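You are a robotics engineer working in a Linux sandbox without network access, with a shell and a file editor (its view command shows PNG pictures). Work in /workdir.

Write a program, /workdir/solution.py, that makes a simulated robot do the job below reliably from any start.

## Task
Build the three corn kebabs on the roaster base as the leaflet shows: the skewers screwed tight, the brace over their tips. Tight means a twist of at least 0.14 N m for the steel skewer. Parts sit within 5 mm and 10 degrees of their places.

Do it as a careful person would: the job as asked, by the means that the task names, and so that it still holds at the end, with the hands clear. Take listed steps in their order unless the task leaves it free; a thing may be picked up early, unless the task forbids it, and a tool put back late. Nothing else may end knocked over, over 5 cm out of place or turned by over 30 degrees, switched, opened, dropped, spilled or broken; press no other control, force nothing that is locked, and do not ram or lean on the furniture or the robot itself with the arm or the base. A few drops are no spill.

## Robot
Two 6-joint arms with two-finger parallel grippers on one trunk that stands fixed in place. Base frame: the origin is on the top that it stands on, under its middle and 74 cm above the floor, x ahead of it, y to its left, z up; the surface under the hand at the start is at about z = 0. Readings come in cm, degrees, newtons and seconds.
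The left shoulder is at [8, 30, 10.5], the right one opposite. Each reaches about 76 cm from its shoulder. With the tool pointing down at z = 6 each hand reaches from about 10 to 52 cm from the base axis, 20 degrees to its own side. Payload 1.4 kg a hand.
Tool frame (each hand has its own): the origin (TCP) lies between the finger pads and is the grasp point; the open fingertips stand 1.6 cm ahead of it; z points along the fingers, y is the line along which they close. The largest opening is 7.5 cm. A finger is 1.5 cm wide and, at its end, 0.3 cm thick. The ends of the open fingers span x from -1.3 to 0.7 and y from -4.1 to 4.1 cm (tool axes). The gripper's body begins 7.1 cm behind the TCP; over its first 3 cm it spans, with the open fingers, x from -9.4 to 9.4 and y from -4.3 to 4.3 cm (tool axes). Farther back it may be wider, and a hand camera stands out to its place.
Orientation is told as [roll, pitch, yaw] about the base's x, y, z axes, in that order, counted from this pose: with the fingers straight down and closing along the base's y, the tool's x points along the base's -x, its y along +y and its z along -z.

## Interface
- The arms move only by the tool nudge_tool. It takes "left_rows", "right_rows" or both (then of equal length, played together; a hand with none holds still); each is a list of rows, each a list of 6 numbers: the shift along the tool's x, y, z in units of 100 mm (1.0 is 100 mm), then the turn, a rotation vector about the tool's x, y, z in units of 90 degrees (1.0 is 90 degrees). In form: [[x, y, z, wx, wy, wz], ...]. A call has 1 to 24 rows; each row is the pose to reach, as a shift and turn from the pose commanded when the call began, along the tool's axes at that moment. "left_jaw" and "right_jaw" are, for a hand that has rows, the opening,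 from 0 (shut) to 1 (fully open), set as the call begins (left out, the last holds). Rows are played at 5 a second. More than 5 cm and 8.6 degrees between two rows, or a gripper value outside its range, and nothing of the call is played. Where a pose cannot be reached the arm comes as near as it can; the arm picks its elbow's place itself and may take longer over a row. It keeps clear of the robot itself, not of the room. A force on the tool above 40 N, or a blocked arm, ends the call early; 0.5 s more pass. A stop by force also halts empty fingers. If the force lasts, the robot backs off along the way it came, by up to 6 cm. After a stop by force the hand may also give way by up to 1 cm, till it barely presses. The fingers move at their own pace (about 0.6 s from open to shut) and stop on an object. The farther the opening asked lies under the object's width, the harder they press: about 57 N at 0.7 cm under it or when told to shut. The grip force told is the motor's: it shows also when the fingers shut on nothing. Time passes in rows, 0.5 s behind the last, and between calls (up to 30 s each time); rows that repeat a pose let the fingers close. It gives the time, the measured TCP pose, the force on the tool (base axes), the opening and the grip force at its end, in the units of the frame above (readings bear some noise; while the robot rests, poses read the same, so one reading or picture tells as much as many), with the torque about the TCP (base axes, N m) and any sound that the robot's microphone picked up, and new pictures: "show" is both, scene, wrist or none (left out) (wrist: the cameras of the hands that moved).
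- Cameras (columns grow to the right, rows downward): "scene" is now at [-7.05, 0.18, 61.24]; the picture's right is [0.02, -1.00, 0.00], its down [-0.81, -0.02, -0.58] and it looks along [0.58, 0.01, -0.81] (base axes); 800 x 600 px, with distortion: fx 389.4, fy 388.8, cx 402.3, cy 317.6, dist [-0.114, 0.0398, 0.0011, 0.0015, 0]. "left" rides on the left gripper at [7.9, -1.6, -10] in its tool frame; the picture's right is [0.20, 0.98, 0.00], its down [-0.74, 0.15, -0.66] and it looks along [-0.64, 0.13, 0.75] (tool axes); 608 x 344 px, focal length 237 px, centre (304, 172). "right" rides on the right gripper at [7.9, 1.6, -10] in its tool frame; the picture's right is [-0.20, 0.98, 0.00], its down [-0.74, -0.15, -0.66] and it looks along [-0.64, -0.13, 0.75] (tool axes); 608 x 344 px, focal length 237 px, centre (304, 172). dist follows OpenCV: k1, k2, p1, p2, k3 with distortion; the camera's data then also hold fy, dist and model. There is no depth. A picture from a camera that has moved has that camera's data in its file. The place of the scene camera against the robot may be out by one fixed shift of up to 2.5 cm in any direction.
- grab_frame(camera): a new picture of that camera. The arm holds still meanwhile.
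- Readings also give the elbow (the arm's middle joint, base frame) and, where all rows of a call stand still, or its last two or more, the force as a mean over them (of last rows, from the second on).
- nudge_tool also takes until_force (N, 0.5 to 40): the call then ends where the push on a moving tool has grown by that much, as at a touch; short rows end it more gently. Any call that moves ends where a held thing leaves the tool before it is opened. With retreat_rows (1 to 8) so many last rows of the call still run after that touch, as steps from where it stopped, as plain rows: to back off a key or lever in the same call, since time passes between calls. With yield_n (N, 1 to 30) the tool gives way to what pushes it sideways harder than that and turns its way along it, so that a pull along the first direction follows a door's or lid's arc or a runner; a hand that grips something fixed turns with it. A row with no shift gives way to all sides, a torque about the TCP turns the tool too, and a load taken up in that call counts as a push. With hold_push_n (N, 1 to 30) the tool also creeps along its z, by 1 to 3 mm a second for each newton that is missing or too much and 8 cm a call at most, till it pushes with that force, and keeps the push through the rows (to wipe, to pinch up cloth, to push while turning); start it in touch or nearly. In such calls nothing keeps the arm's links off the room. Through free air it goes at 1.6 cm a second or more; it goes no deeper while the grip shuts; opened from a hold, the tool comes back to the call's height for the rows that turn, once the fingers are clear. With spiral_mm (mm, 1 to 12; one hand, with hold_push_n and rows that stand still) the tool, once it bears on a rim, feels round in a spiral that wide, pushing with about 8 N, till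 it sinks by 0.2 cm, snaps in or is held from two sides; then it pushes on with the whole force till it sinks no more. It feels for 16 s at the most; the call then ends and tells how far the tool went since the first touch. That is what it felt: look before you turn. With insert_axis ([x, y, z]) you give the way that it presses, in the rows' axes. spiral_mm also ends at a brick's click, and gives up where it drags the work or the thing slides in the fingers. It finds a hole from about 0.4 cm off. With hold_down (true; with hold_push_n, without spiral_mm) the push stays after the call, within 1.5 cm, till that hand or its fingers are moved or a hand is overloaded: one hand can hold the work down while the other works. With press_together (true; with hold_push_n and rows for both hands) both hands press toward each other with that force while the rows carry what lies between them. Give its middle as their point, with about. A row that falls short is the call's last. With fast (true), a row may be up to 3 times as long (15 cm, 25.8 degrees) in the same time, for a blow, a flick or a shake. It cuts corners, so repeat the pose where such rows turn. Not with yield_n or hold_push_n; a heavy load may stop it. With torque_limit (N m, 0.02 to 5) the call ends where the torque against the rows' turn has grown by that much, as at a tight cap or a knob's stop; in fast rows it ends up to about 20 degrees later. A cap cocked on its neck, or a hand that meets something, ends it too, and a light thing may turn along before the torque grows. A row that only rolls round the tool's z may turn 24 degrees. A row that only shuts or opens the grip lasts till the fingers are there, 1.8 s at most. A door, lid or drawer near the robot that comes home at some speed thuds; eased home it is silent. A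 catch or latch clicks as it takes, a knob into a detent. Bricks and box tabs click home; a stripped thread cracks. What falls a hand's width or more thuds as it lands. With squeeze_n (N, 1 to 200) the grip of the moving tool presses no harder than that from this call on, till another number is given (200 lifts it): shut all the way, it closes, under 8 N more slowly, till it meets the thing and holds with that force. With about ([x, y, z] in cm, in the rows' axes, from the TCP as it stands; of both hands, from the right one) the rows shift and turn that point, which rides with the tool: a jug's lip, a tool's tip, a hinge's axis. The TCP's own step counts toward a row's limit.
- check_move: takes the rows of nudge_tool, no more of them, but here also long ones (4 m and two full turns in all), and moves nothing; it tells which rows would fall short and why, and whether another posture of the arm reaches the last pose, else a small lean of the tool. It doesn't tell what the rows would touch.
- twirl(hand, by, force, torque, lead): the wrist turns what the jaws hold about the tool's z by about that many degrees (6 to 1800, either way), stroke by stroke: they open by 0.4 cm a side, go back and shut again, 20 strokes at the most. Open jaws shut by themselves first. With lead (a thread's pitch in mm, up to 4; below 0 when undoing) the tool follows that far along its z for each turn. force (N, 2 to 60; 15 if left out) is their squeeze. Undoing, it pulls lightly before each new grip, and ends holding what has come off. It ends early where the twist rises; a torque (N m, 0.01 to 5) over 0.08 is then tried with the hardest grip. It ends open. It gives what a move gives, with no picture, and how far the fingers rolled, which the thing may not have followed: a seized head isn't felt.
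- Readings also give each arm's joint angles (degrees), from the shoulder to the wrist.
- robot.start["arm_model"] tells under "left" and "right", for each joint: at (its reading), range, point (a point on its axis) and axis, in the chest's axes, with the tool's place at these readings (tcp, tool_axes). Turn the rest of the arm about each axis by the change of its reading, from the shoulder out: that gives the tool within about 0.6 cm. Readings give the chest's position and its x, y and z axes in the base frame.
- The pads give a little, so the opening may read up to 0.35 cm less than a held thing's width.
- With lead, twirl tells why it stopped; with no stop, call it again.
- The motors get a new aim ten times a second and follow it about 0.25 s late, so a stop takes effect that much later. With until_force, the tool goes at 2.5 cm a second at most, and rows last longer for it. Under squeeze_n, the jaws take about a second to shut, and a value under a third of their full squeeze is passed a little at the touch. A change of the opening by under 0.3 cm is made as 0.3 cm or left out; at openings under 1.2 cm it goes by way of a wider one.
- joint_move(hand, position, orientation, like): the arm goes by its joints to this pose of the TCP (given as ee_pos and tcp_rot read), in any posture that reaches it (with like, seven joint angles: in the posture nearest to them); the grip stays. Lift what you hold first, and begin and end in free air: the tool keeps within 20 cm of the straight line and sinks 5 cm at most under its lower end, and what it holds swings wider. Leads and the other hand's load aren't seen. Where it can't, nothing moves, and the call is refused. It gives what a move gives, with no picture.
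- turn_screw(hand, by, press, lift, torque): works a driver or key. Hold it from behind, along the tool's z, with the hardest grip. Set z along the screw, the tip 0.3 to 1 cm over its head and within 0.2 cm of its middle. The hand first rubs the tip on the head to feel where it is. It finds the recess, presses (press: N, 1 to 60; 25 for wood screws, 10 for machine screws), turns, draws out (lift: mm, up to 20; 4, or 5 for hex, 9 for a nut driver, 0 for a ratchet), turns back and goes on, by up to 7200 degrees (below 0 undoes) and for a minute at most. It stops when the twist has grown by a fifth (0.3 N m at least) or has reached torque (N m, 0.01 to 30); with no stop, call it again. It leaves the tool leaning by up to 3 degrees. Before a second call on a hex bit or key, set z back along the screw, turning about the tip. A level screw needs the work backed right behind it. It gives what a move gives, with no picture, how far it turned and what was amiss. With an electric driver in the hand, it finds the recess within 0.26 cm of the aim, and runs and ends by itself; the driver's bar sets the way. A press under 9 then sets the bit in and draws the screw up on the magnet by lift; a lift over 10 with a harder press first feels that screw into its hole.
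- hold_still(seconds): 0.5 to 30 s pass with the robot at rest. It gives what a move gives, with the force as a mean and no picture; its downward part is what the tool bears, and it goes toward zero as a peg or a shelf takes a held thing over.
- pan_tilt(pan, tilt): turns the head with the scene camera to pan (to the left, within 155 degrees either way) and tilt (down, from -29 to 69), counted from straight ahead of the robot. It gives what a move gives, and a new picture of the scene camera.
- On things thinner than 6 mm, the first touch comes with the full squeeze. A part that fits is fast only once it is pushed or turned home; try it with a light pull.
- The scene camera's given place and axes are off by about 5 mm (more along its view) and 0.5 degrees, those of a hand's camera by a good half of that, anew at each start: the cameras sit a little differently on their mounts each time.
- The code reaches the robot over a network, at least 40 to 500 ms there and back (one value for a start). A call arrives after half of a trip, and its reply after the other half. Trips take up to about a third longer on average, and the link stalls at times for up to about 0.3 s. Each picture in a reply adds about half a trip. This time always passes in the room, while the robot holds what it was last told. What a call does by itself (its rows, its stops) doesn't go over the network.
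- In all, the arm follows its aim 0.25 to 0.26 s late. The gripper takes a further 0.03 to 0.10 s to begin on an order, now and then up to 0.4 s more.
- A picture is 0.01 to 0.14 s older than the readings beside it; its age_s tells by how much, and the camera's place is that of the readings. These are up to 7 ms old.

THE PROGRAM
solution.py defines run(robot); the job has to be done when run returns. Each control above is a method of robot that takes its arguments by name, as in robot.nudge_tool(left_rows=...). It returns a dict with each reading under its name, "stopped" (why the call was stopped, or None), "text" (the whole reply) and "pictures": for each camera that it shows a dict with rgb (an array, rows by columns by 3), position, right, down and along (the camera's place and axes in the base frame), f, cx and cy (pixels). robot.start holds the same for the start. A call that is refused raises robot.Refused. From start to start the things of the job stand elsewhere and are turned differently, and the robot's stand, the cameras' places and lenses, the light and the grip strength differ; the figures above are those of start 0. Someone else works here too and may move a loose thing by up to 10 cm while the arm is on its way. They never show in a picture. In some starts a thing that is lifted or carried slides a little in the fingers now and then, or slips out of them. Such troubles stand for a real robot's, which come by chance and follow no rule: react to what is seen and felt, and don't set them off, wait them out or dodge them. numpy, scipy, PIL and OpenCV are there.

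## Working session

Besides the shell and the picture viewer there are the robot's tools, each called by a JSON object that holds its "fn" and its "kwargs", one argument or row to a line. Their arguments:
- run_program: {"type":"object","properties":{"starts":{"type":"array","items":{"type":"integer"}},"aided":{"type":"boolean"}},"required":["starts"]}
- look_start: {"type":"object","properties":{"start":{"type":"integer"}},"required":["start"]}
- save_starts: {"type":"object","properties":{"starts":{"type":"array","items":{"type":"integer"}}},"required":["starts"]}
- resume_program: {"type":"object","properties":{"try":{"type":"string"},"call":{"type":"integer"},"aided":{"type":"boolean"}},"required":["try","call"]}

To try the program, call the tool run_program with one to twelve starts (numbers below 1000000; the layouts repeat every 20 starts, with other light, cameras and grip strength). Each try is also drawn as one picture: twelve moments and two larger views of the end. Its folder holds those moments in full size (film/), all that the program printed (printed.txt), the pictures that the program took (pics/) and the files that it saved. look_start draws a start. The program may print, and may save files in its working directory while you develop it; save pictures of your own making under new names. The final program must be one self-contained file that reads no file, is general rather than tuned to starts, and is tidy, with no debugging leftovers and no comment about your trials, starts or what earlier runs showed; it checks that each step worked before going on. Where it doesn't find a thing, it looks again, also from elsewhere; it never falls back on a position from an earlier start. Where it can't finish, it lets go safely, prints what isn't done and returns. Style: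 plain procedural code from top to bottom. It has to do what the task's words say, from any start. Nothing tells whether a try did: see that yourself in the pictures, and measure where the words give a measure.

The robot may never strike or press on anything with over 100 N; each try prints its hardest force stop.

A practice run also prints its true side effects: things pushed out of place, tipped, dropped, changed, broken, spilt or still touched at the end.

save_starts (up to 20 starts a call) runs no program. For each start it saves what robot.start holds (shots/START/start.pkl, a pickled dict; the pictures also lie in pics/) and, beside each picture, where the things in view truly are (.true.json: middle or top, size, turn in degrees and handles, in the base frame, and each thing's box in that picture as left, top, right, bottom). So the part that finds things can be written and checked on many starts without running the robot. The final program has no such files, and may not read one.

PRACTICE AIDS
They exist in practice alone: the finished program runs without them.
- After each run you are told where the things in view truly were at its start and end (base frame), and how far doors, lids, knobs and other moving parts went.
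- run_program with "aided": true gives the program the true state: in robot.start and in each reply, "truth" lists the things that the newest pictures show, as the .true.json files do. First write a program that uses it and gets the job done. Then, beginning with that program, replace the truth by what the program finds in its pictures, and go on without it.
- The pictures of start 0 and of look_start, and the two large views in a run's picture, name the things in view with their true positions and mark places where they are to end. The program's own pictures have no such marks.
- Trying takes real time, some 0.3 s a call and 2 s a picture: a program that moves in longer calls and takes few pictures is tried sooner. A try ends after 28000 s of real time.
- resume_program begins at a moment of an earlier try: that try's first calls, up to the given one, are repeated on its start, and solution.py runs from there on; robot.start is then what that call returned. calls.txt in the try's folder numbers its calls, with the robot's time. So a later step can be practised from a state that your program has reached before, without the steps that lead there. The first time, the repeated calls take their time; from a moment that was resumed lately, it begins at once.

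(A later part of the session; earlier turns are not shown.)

```bash
cd /workdir && ls src w && wc -l src/* && cat src/a_kin.py src/b_view.py src/c_cal.py
```

```text
src:
a_kin.py
b_view.py
c_cal.py
d_move.py
e_shapes.py
f_find.py
g_room.py
h_survey.py
i_plan.py
j_act.py
z_run.py

w:
a.txt
a1.txt
a2.txt
all.txt
b.txt
ba.py
build.py
cal
cal1.py
dev.py
devlog.py
dump1.py
e1.py
e10.py
e11.py
e16.py
e2.py
e3.py
e5.py
e6.py
e7.py
e8.py
efit.py
fault0.pkl
fing.py
fit.py
geo.py
geo2.py
hd.py
kin0.py
lag.py
lag2.py
leaf0.png
lib0.py
m0.png
m1.png
m2.png
m3.png
m4.png
mm.py
mont.py
o.png
o0.png
o9.png
ovs.py
p1.py
pic.py
r017_start0.pkl
r017_start1.pkl
rp.py
s13.py
sfm.py
src_015
st1.py
t.py
t10.py
t2.py
t20.py
t21.py
t22.py
t23.py
t24.py
t25.py
t26.py
t27.py
t28.py
t29.py
t3.py
t30.py
t31.py
t32.py
t33.py
t34.py
t35.py
t36.py
t4.py
t5.py
t6.py
t7.py
t8.py
t9.py
  140 src/a_kin.py
  230 src/b_view.py
  135 src/c_cal.py
  139 src/d_move.py
  106 src/e_shapes.py
  264 src/f_find.py
  170 src/g_room.py
   57 src/h_survey.py
  175 src/i_plan.py
  302 src/j_act.py
   66 src/z_run.py
 1784 total
"""Builds the three corn kebabs: skewers screwed on, four layers of rounds, the brace on top.

Lengths are in cm, angles in degrees, forces in N. A pose is (point, 3x3 matrix of axes).
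"""
import re
from itertools import islice, product
from types import SimpleNamespace

import cv2
import numpy as np
from scipy import sparse
from scipy.sparse.csgraph import connected_components, dijkstra
from scipy.sparse.linalg import spsolve
from scipy.spatial import ConvexHull, KDTree
from scipy.spatial.distance import cdist
from scipy.spatial.transform import Rotation

HANDS = ("left", "right")
SIDE = {"left": 1, "right": -1}
UP = np.array([0.0, 0.0, 1.0])
TOOL_DOWN = np.diag([-1.0, 1.0, -1.0])
JOINT_LOW = np.array([-148.0, -88, 2, -88, -88, -118])
JOINT_HIGH = np.array([148.0, 118, 175, 88, 88, 118])
FULL_OPEN = 7.5

S = SimpleNamespace()  # what the program knows about the robot and the table


# ---------------------------------------------------------------- geometry and kinematics

def unit(v):
    return v / np.maximum(np.linalg.norm(v, axis=-1, keepdims=True), 1e-9)


def norm(v):
    return float(np.linalg.norm(v))


def turn(vector):
    """The matrix of a rotation vector."""
    return Rotation.from_rotvec(vector, degrees=True).as_matrix()


def turn_of(matrix):
    return Rotation.from_matrix(matrix).as_rotvec(degrees=True)


def about(axis, angle):
    """The turn about the base's x (0), y (1) or z (2)."""
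    c, s = np.cos(np.radians(angle)), np.sin(np.radians(angle))
    i, j = (axis + 1) % 3, (axis + 2) % 3
    m = np.eye(3)
    m[i, i], m[i, j], m[j, i], m[j, j] = c, -s, s, c
    return m


def heading(angle):
    return np.array([np.cos(np.radians(angle)), np.sin(np.radians(angle)), 0.0])


def bearing(v):
    return float(np.degrees(np.arctan2(v[1], v[0])))


def wrap(angle, period=360):
    return (angle + period / 2) % period - period / 2


def tool_axes(yaw, pitch, roll=0.0):
    """The fingers point down, swung by pitch toward the heading yaw; the camera trails."""
    return about(2, yaw) @ about(1, -pitch) @ about(0, roll) @ TOOL_DOWN


def shoulder(hand):
    return np.array([6.0, 30.0 * SIDE[hand], 10.5])


def linkage(hand, q):
    """The shoulder, elbow, wrist pitch joint, wrist and TCP, and the tool's axes."""
    swing = about(2, q[0])
    first = shoulder(hand) + 2 * swing[:, 0]
    elbow = first + swing @ about(1, q[1]) @ [0, 0, 26.4]
    knuckle = elbow + swing @ about(1, q[1] + q[2] - 90) @ [24.5, 0, 6]
    axes = swing @ about(1, q[1] + q[2] + q[3] - 180)
    wrist = knuckle - 7.4 * axes[:, 2]
    axes = axes @ about(0, q[4]) @ about(2, q[5]) @ TOOL_DOWN
    return np.array([first, elbow, knuckle, wrist, wrist + axes @ [4.4, 0, 16.63]]), axes


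def forward(hand, q):
    points, axes = linkage(hand, q)
    return points[4], axes


def inverse(hand, point, axes):
    """The six joint angles for a pose; beyond reach the elbow's angle is out of its range."""
    wrist = point - axes @ [4.4, 0, 16.63] - shoulder(hand)
    swing = bearing(wrist)
    z = about(2, -swing) @ axes[:, 2]
    pitch, side = np.arctan2(-z[0], -z[2]), np.degrees(np.arcsin(np.clip(z[1], -1, 1)))
    rest = (about(2, swing) @ about(1, np.degrees(pitch)) @ about(0, side) @ TOOL_DOWN).T @ axes
    out, high = norm(wrist[:2]) - 2 + 7.4 * np.sin(pitch), wrist[2] + 7.4 * np.cos(pitch)
    upper, fore, crook = 26.4, np.hypot(24.5, 6), np.arctan2(6, 24.5)
    cosine = (out ** 2 + high ** 2 - upper ** 2 - fore ** 2) / (2 * upper * fore)
    bend = np.arccos(np.clip(cosine, -1, 1))
    lift = np.arctan2(out, high) - np.arctan2(fore * np.sin(bend), upper + fore * np.cos(bend))
    lift, elbow, pitch = np.degrees([lift, bend + crook, pitch])
    return np.array([swing, lift, elbow if cosine < 0.97 else -90.0, pitch + 180 - lift - elbow,
                     side, -bearing(rest[:, 0])])


def joint_error(hand, q, fault):
    """How far the joints truly lie from their readings: fixed offsets, and sag under the weight."""
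    points, axes = linkage(hand, q)
    middles = np.vstack([(points[:3] + points[1:4]) / 2, points[3] + 6 * axes[:, 2]])
    weights = np.array([13.0, 10, 4.5, 11])
    load = [weights[j:] @ (middles[j:] - points[j]) @ heading(q[0]) / 100 for j in range(3)]
    load += [weights[3] * 0.06 * (axes[:, 2] @ heading(q[0] + 90)) * -1]
    return fault[:6] + np.r_[0, fault[6:10] * load, 0]


def true_pose(hand, q, fault=None):
    """Where the tool truly is at the joint readings q."""
    fault = S.fault[hand] if fault is None else fault
    point, axes = forward(hand, q + joint_error(hand, q, fault))
    tilt = turn(fault[13:16])
    return shoulder(hand) + fault[10:13] + tilt @ (point - shoulder(hand)), tilt @ axes


def joints_for(hand, point, axes):
    """The joint readings at which the tool truly has this pose."""
    fault = S.fault[hand]
    tilt = turn(fault[13:16]).T
    q = inverse(hand, shoulder(hand) + tilt @ (point - shoulder(hand) - fault[10:13]), tilt @ axes)
    return q - joint_error(hand, q, fault)


def joint_room(q):
    return float(min((q - JOINT_LOW).min(), (JOINT_HIGH - q).min()))


# ---------------------------------------------------------------- pictures, and fitting shapes to them

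# The right hand's camera and the straight edges of its open gripper, in tool axes.
# The left hand is the mirror image. The first five edges ride with the finger at -y.
CAMERA_EYE = np.array([7.86, 1.63, -10.01])
CAMERA_AXES = turn([-29.499, -36.244, 96.816])
GRIPPER_EDGES = np.array([
    [0.88, -3.90, 0.82, 0.86, -4.32, -1.43], [0.88, -4.41, -1.78, 0.88, -5.74, -4.90],
    [0.84, -5.88, -5.32, 0.84, -5.88, -6.94], [-0.59, -3.72, 1.12, -4.19, -3.72, -3.77],
    [0.78, -2.62, -6.51, 0.77, -0.68, -6.51], [0.85, 3.92, 0.72, 0.86, 4.29, -1.35],
    [0.84, 4.45, -1.83, 0.88, 5.98, -5.56], [0.84, 6.05, -5.75, 0.86, 6.03, -6.31],
    [-1.02, 3.71, 1.51, -4.97, 3.77, -5.07], [-0.06, 0.24, -7.12, -0.05, 2.78, -7.12]]).reshape(-1, 2, 3)


def box(xs, ys, zs):
    return [[x, y, z] for x in xs for y in ys for z in zs]


# The convex parts of that hand; a finger is given as when it is shut.
FINGER_WAIST = box((-3.6, 0.9), (0, 1.15), (-2.6,))
FINGER_PARTS = [ConvexHull(box((-1.0, 0.9), (0, 0.3), (1.6,)) + FINGER_WAIST),
                ConvexHull(FINGER_WAIST + box((-9.4, 0.9), (0, 2.3), (-5.5, -7.1)))]
BODY_PARTS = [ConvexHull(box((-9.4, 0.9), (-4.3, 4.3), (-6.4, -10.2))),
              ConvexHull(box((-8, -0.8), (-2, 2), (-10, -20)) + box((-6.4, -2.4), (-3.6, 3.6), (-10, -20))),
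              ConvexHull(box((6.8, 10), (0.1, 3.3), (-9.1, -12.3))),
              ConvexHull(box((-2,), (-0.2, 0.8), (-11, -12.1)) + box((7,), (1, 2), (-10.8, -11.9)))]


def mirror(hand):
    return np.array([1.0, -SIDE[hand], 1.0])


def camera_on_tool(hand, mount):
    flip = mirror(hand)
    return CAMERA_EYE * flip + mount[:3], turn(mount[3:6]) @ (flip[:, None] * CAMERA_AXES * [flip[1], 1, 1])


def project(view, points):
    local = (np.asarray(points) - view.eye) @ view.axes
    return local[..., :2] / np.maximum(local[..., 2:], 0.5) * view.f + view.middle


def rays(view, pixels):
    flat = (np.asarray(pixels, float) - view.middle) / view.f
    return unit(np.concatenate([flat, np.ones_like(flat[..., :1])], -1) @ view.axes.T)


def at_height(view, pixels, height):
    ray = rays(view, pixels)
    return view.eye + ray * (height - view.eye[2]) / np.minimum(ray[..., 2:], -1e-3)


def sample(image, pixels):
    """The image's values at an array of pixel places (zero outside)."""
    row = pixels.astype(np.float32).reshape(1, -1, 2)
    values = [cv2.remap(image, row[:, k:k + 30000], None, cv2.INTER_LINEAR) for k in range(0, row.shape[1], 30000)]
    return np.concatenate(values, 1).reshape(pixels.shape[:-1] + image.shape[2:]).astype(np.float32)


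def make_view(name, picture, arms):
    """A picture, free of distortion, with the pose of its camera. arms: each hand's joints and opening."""
    rgb, middle = picture["rgb"], np.array([picture["cx"], picture["cy"]]) - 0.5
    frame = np.ones(rgb.shape[:2], np.uint8)
    if picture.get("dist") is not None:
        lens = np.array([[picture["f"], 0, middle[0]], [0, picture["fy"], middle[1]], [0, 0, 1]])
        plain = np.array([[picture["f"], 0, middle[0]], [0, picture["f"], middle[1]], [0, 0, 1]])
        maps = cv2.initUndistortRectifyMap(lens, np.array(picture["dist"]), None, plain, rgb.shape[1::-1], cv2.CV_32FC1)
        rgb, frame = cv2.remap(rgb, *maps, cv2.INTER_CUBIC), cv2.remap(frame, *maps, cv2.INTER_NEAREST)
    left, _, right = np.linalg.svd(np.array([picture["right"], picture["down"], picture["along"]]).T)
    view = SimpleNamespace(name=name, image=cv2.GaussianBlur(rgb, (0, 0), 0.5), frame=frame, middle=middle, arms=arms,
                           told=(np.array(picture["position"], float), left @ right, picture["f"]))
    place_view(view)
    return view


def camera_pose(view, fault, slack=0.0):
    """The eye, axes and focal length of a view, given the faults of its arm or of the head."""
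    eye, axes, f = view.told
    if view.name == "scene":
        return eye + fault[:3], turn(fault[3:6]) @ axes, f
    point, tool = true_pose(view.name, view.arms[view.name][0] + slack, fault)
    eye, axes = camera_on_tool(view.name, fault[16:22])
    return point + tool @ eye, tool @ axes, f * (1 + fault[22])


def hide(view, points):
    """Marks the part of a picture that these points span as covered."""
    cv2.fillConvexPoly(view.free, cv2.convexHull(np.round(project(view, points)).astype(np.int32)), 0)
    view.fields = {}


def place_view(view, slack=0.0):
    """Works out the camera's pose, and which part of its picture the robot does not cover."""
    view.eye, view.axes, view.f = camera_pose(view, S.fault[view.name], slack)
    view.free = view.frame.copy()
    for hand in HANDS if view.name == "scene" else [view.name]:
        q, width = view.arms[hand]
        view.tool = true_pose(hand, q + slack)
        parts = [(part.points + [0, width / 2, 0]) * [1, side, 1] for part in FINGER_PARTS for side in (1, -1)]
        for part in parts + [part.points for part in BODY_PARTS[:4 if view.name == "scene" else 1]]:
            hide(view, view.tool[0] + (part * mirror(hand)) @ view.tool[1].T)
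        if view.name == "scene":
            knots = np.vstack([shoulder(hand) * [1, 1, 0], linkage(hand, q)[0][:4]])
            girth = unit(lattice((1, 1), (1, 1), (1, 1)))
            for ends, radius in zip(zip(knots, knots[1:]), (4.5, 4.2, 3.6, 3.6)):
                hide(view, np.vstack([end + radius * girth for end in ends]))
    view.free = cv2.erode(view.free, np.ones((3, 3)))


def shows(view, points):
    """Whether the points lie in the part of the picture that is not covered."""
    points = np.reshape(points, (-1, 3))
    return (sample(view.free, project(view, points)) > 0.5) & ((points - view.eye) @ view.axes[:, 2] > 3)


def nearest_views(views, point, count=8):
    return sorted([view for view in views if shows(view, point)[0]], key=lambda v: norm(v.eye - point) / v.f)[:count]


def rim(centre, axis, radius, eye, part="all", count=16):
    """Points on a circle: all of it, or the arc that is near to or far from the eye."""
    toward = eye - centre - axis * ((eye - centre) @ axis) + 1e-6
    first = unit(toward)
    limit = np.arccos(min(radius / norm(toward), 0.99))
    if part == "all":
        angles = np.linspace(-np.pi, np.pi, 2 * count, endpoint=False)
    elif part == "near":
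        angles = np.linspace(-0.9, 0.9, count) * limit
    else:
        angles = np.pi + np.linspace(-0.95, 0.95, count) * (np.pi - limit)
    return centre + radius * (np.outer(np.cos(angles), first) + np.outer(np.sin(angles), np.cross(axis, first)))


def flanks(foot, axis, radius, low, high, eye, count=6):
    """The two straight outlines of a cylinder."""
    across = unit(np.cross(axis, eye - foot)) * radius
    line = foot + np.outer(np.linspace(low, high, count), axis)
    return [line + across, line - across]


def outline(view, shape, x):
    """The pixels of a shape's curves, their normals and where each curve ends."""
    curves = [project(view, curve) for curve in shape(x, view)]
    normals = [unit(np.gradient(curve, axis=0)[:, ::-1] * [1, -1]) for curve in curves]
    return np.vstack(curves), np.vstack(normals), np.cumsum([len(curve) for curve in curves])


def nearest_edges(view, shape, x, span):
    """For each point of the outline, the edge of the picture across it, and that edge's weight."""
    pixels, normals, ends = outline(view, shape, x)
    steps = np.arange(-span - 1, span + 1.01, 0.5)
    places = pixels[:, None] + steps[:, None] * normals[:, None]
    profiles = sample(view.image, places)
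    slopes = np.split(profiles[:, 2:] - profiles[:, :-2], ends[:-1])
    slopes = np.linalg.norm(np.vstack([cv2.blur(part, (1, 3), borderType=cv2.BORDER_REPLICATE) for part in slopes]), axis=2)
    peaks = (slopes[:, 1:-1] >= slopes[:, 2:]) & (slopes[:, 1:-1] >= slopes[:, :-2])
    best = (peaks * np.sqrt(slopes[:, 1:-1]) * np.exp(-0.5 * (steps[2:-2] / span) ** 2)).argmax(1)
    before, top, after = (slopes[np.arange(len(best)), best + k] for k in range(3))
    offsets = steps[best + 2] + 0.25 * np.clip((before - after) / (before - 2 * top + after - 1e-6), -2, 2)
    seen = sample(view.free, places).min(1) > 0.99
    return pixels + offsets[:, None] * normals, normals, seen * peaks.any(1) * np.clip((top - 3) / 12, 0, 1), seen


def fit(views, shape, start, spread, spans=(4, 3, 2, 1.5), prior=None):
    """The parameters that lay a shape's curves on the pictures' edges, and the share that then lies on one."""
    x, spread = np.array(start, float), np.array(spread, float)
    prior = x.copy() if prior is None else prior
    loose = np.flatnonzero(spread)
    for span in spans:
        targets, normals, weights, seen = map(np.concatenate, zip(*[nearest_edges(v, shape, x, span) for v in views]))
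        trials = np.vstack([x, x + 0.01 * np.diag(spread)[loose]])
        pixels = np.array([np.vstack([project(v, np.vstack(shape(trial, v))) for v in views]) for trial in trials])
        slope = ((pixels[1:] - pixels[0]) * normals).sum(2).T * 100
        gap = ((targets - pixels[0]) * normals).sum(1)
        step = np.zeros(len(loose))
        for _ in range(4):
            weighted = slope.T * weights / (1 + ((gap - slope @ step) * 3 / span) ** 2)
            step = np.linalg.solve(weighted @ slope + np.eye(len(loose)),
                                   weighted @ gap - (x - prior)[loose] / spread[loose])
        x[loose] += step * spread[loose]
    return x, float((weights * (abs(gap - slope @ step) < 0.8)).sum() / max(seen.sum(), 0.2 * len(seen)))


def edge_field(view, blur):
    """The direction of the edges near each pixel (as a doubled angle), of length 1000 at a clear edge."""
    if blur not in view.fields:
        gx, gy = cv2.Sobel(view.image, cv2.CV_32F, 1, 0) / 8, cv2.Sobel(view.image, cv2.CV_32F, 0, 1) / 8
        xx, xy, yy = (gx * gx).sum(2), (gx * gy).sum(2), (gy * gy).sum(2)
        field = np.dstack([xx - yy, 2 * xy]) * (view.free / (xx + yy + 60))[..., None]
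        view.fields[blur] = (cv2.GaussianBlur(field, (0, 0), blur) * 1000).astype(np.int16)
    return view.fields[blur]


def along_edges(view, pixels, directions, blur):
    """From 1 where an edge runs in the given direction to -1 where one runs across it."""
    field, (u, v) = sample(edge_field(view, blur), pixels) / 1000, np.moveaxis(unit(directions), -1, 0)
    return field[..., 0] * (v * v - u * u) - field[..., 1] * 2 * u * v


def lie_along(views, points, tangents, blur):
    """How well each row of points, with its tangents, lies along the pictures' edges."""
    total = 0
    for view in views:
        pixels = project(view, points)
        total = total + along_edges(view, pixels, project(view, points + 0.05 * tangents) - pixels, blur).mean(-1)
    return total / max(len(views), 1)


def lattice(*ranges):
    """All combinations of offsets; a range is (reach, step), or 0 for none."""
    axes = [np.arange(-r[0], r[0] + 1e-6, r[1]) if r else [0.0] for r in ranges]
    return np.stack(np.meshgrid(*axes, indexing="ij"), -1).reshape(-1, len(ranges))


def match(views, shape, x, offsets, blur=1.0):
    """How well the shape lies along edges at each of these small changes of its parameters."""
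    x, used, total = np.array(x, float), np.flatnonzero(offsets.any(0)), 0
    for view in views:
        pixels, normals, _ = outline(view, shape, x)
        slope = [project(view, np.vstack(shape(x + 0.01 * np.eye(len(x))[k], view))) - pixels for k in used]
        places = pixels + np.tensordot(offsets[:, used], np.array(slope).reshape(len(used), len(pixels), 2) * 100, 1)
        total = total + along_edges(view, places, normals[:, ::-1] * [1, -1], blur).mean(1)
    return total / len(views)


def search(views, shape, x, offsets, blur=1.0):
    scores = match(views, shape, x, offsets, blur)
    return x + offsets[scores.argmax()], float(scores.max())


# ---------------------------------------------------------------- calibration

# How large the faults may be. An arm: joint offsets, sag, place and tilt of its foot,
# shift and turn of its camera, focal length. The head: shift and turn of its camera.
ARM_SPREAD = np.array([0.01, 0.5, 0.5, 3, 2, 3, 0.015, 0.015, 0.1, 0.12] + [2] * 6 + [0.08] * 3 + [0.2] * 3 + [0.002])
HEAD_SPREAD = np.array([1.5] * 3 + [0.7] * 3)
USUAL_FAULT = np.r_[np.zeros(6), 0.04, 0.02, 0.38, 0.75, np.zeros(13)]
JOINT_SLACK = np.array([0.13, 0.08, 0.08, 0.08, 0.08, 0.08])


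def find_mount(hand, views):
    """How the camera sits on the hand, from the edges of the open fingers."""
    eye, axes = camera_on_tool(hand, np.zeros(6))
    image = np.median([view.image for view in views], axis=0).astype(np.uint8)
    still = SimpleNamespace(image=image, free=np.ones(image.shape[:2], np.uint8), fields={},
                            eye=eye, axes=axes, f=views[0].told[2], middle=views[0].middle)
    lines = [np.linspace(a, b, 14) for a, b in GRIPPER_EDGES * mirror(hand)]

    def shape(x, view):
        return [(line - eye - x[:3]) @ turn(x[3:]) + eye for line in lines]

    x, _ = search([still], shape, np.zeros(6), lattice((0.9, 0.06), (0.9, 0.06), (0.9, 0.06), 0, 0, 0), 1.5)
    return fit([still], shape, x, [0.3] * 6)[0]


def feature_tracks(views):
    """Spots that several pictures show: rows of (view, spot, column, row), and the spots' places."""
    sift = cv2.SIFT_create(1200, contrastThreshold=0.015, enable_precise_upscale=True)
    pixels, marks = [], []
    for view in views:
        mask = cv2.erode(view.free, np.ones((15, 15)))
        keys, found = sift.detectAndCompute(cv2.cvtColor(view.image, cv2.COLOR_RGB2GRAY), mask)
        small = [k for k, key in enumerate(keys) if key.size < 12]
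        pixels.append(np.array([keys[k].pt for k in small]).reshape(-1, 2))
        marks.append(np.sqrt(found[small] / found[small].sum(1, keepdims=True)) if small else np.zeros((0, 128)))
    first = np.cumsum([0] + [len(p) for p in pixels])
    links = []
    for i, j in zip(*np.tril_indices(len(views), -1)):
        if min(len(marks[i]), len(marks[j])) < 15:
            continue
        gaps = 1 - marks[i] @ marks[j].T
        two = np.partition(gaps, 1, axis=1)
        partner = gaps.argmin(1)
        own = np.flatnonzero((two[:, 0] < 0.6 * two[:, 1]) & (gaps.argmin(0)[partner] == np.arange(len(gaps))))
        if len(own) < 12:
            continue
        flat = [(pixels[k][chosen] - views[k].middle) / views[k].f for k, chosen in ((i, own), (j, partner[own]))]
        _, agree = cv2.findEssentialMat(*flat, np.eye(3), cv2.RANSAC, 0.999, 0.003)
        if agree is not None and agree.sum() >= 12:
            own = own[agree.ravel() > 0]
            links += zip(first[i] + own, first[j] + partner[own])
    graph = sparse.coo_matrix((np.ones(len(links)), np.array(links, int).reshape(-1, 2).T), shape=(first[-1],) * 2)
    labels = connected_components(graph, directed=False)[1]
    owner = np.repeat(np.arange(len(views)), np.diff(first))
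    lines = np.vstack([rays(view, p) for view, p in zip(views, pixels)])
    eyes, pixels = np.array([view.eye for view in views])[owner], np.vstack(pixels)
    rows, spots = [], []
    for label in np.flatnonzero(np.bincount(labels) >= 3):
        track = np.flatnonzero(labels == label)
        across = np.eye(3) - lines[track, :, None] * lines[track, None, :]
        if len(set(owner[track])) < 0.9 * len(track) or np.linalg.eigvalsh(across.mean(0))[0] < 0.005:
            continue
        spot = np.linalg.solve(across.sum(0), np.einsum("nij,nj->i", across, eyes[track]))
        if norm(spot - [40, 0, 10]) < 65 and (((spot - eyes[track]) * lines[track]).sum(1) > 5).all():
            rows += [(owner[k], len(spots), *pixels[k]) for k in track]
            spots.append(spot)
    return np.array(rows), np.array(spots)


def drift(hand, fault):
    """The mean shift and turn of the true TCP against its readings where the hand usually works,
    in units of their usual size: the arm's readings are zeroed there."""
    offsets = lattice((6, 12), (6, 12), (4, 8))
    places = offsets + [34, 30 * SIDE[hand], 10]
    errors = np.array([true_pose(hand, inverse(hand, place, TOOL_DOWN), fault)[0] - place for place in places])
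    return np.r_[errors.mean(0) / 0.07, np.degrees(np.cross(offsets, errors).mean(0)) / 58 / 0.15]


def calibrate(views):
    """Finds the faults of both arms and of the head's camera with which all the pictures agree."""
    for hand in HANDS:
        S.fault[hand][16:22] = find_mount(hand, [view for view in views if view.name == hand])
    for view in views:
        place_view(view)
    rows, spots = feature_tracks(views)
    if len(spots) < 40:
        return False
    which, spot, count = rows[:, 0].astype(int), rows[:, 1].astype(int), len(rows)
    prior = np.concatenate([S.fault["left"], S.fault["right"], S.fault["scene"], np.zeros(6 * len(views))])
    spread = np.concatenate([ARM_SPREAD, ARM_SPREAD, HEAD_SPREAD, np.tile(JOINT_SLACK, len(views))])
    faults = dict(zip(HANDS + ("scene",), np.split(np.arange(2 * len(ARM_SPREAD) + 6), len(ARM_SPREAD) * np.array([1, 2]))))
    slacks = np.arange(len(prior) - 6 * len(views), len(prior)).reshape(-1, 6)
    x = prior.copy()
    for scale in (20, 10, 6, 4, 3, 2, 1.5, 1, 1, 0.7, 0.5, 0.5, 0.5):
        poses, chain = [], np.zeros((7 * len(views), len(x)))
        for i, view in enumerate(views):
            poses.append(camera_pose(view, x[faults[view.name]], x[slacks[i]]))
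            for k in np.r_[faults[view.name], slacks[i]]:
                y = x.copy()
                y[k] += 0.01 * spread[k]
                eye, axes, f = camera_pose(view, y[faults[view.name]], y[slacks[i]])
                change = np.r_[eye - poses[i][0], np.radians(turn_of(axes @ poses[i][1].T)), f - poses[i][2]]
                chain[7 * i:7 * i + 7, k] = 100 * change
        eyes, axes, f = (np.array(part)[which] for part in zip(*poses))
        reach = spots[spot] - eyes
        local = np.einsum("nij,ni->nj", axes, reach)
        flat = local[:, :2] / local[:, 2:]
        miss = flat * f[:, None] + np.array([view.middle for view in views])[which] - rows[:, 2:]
        weight = 2 / np.sqrt(1 + (miss ** 2).sum(1) / scale ** 2) * (np.linalg.norm(miss, axis=1) < 5 * scale)
        by_spot = np.concatenate([np.tile(np.eye(2), (count, 1, 1)), -flat[..., None]], 2) @ axes.transpose(0, 2, 1)
        by_spot *= (f / local[:, 2])[:, None, None]
        by_view = np.concatenate([-by_spot, np.cross(by_spot, reach[:, None]), flat[..., None]], 2)
        by_view, by_spot = (sparse.bsr_matrix((block * weight[:, None, None], index, np.arange(count + 1)),
                                              shape=(2 * count, block.shape[2] * size)).tocsr()
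                            for block, index, size in ((by_view, which, len(views)), (by_spot, spot, len(spots))))
        drifts, by_fault = [drift(hand, x[faults[hand]]) for hand in HANDS], np.zeros((2, 6, len(x)))
        for i, hand in enumerate(HANDS):
            trials = x[faults[hand]] + 0.01 * np.diag(ARM_SPREAD)
            by_fault[i][:, faults[hand]] = 100 * np.transpose([drift(hand, trial) - drifts[i] for trial in trials])
        whole = sparse.bmat([[by_view @ sparse.csr_matrix(chain), by_spot], [sparse.csr_matrix(np.vstack(by_fault)), None]])
        hold = np.r_[np.ones(len(x)), np.full(spots.size, 0.01)]
        pull = np.r_[(x - prior) / spread, np.zeros(spots.size)]
        step = -spsolve((whole.T @ whole + sparse.diags(hold)).tocsc(),
                        whole.T @ np.r_[(miss * weight[:, None]).ravel(), np.ravel(drifts)] + pull)
        x += step[:len(x)] * spread
        spots += step[len(x):].reshape(-1, 3)
    for name in faults:
        S.fault[name] = x[faults[name]]
    for view, slack in zip(views, slacks):
        place_view(view, x[slack])
    S.spots = spots[np.bincount(spot, np.linalg.norm(miss, axis=1) < 0.7, len(spots)) >= 3]
    note("calibrated", len(S.spots), "spots", np.percentile(np.linalg.norm(miss, axis=1), [50, 75]), "slack", x[slacks[[v.name != "scene" for v in views]]].std(0))  #dev
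    return np.median(np.linalg.norm(miss, axis=1)) < 0.8
```

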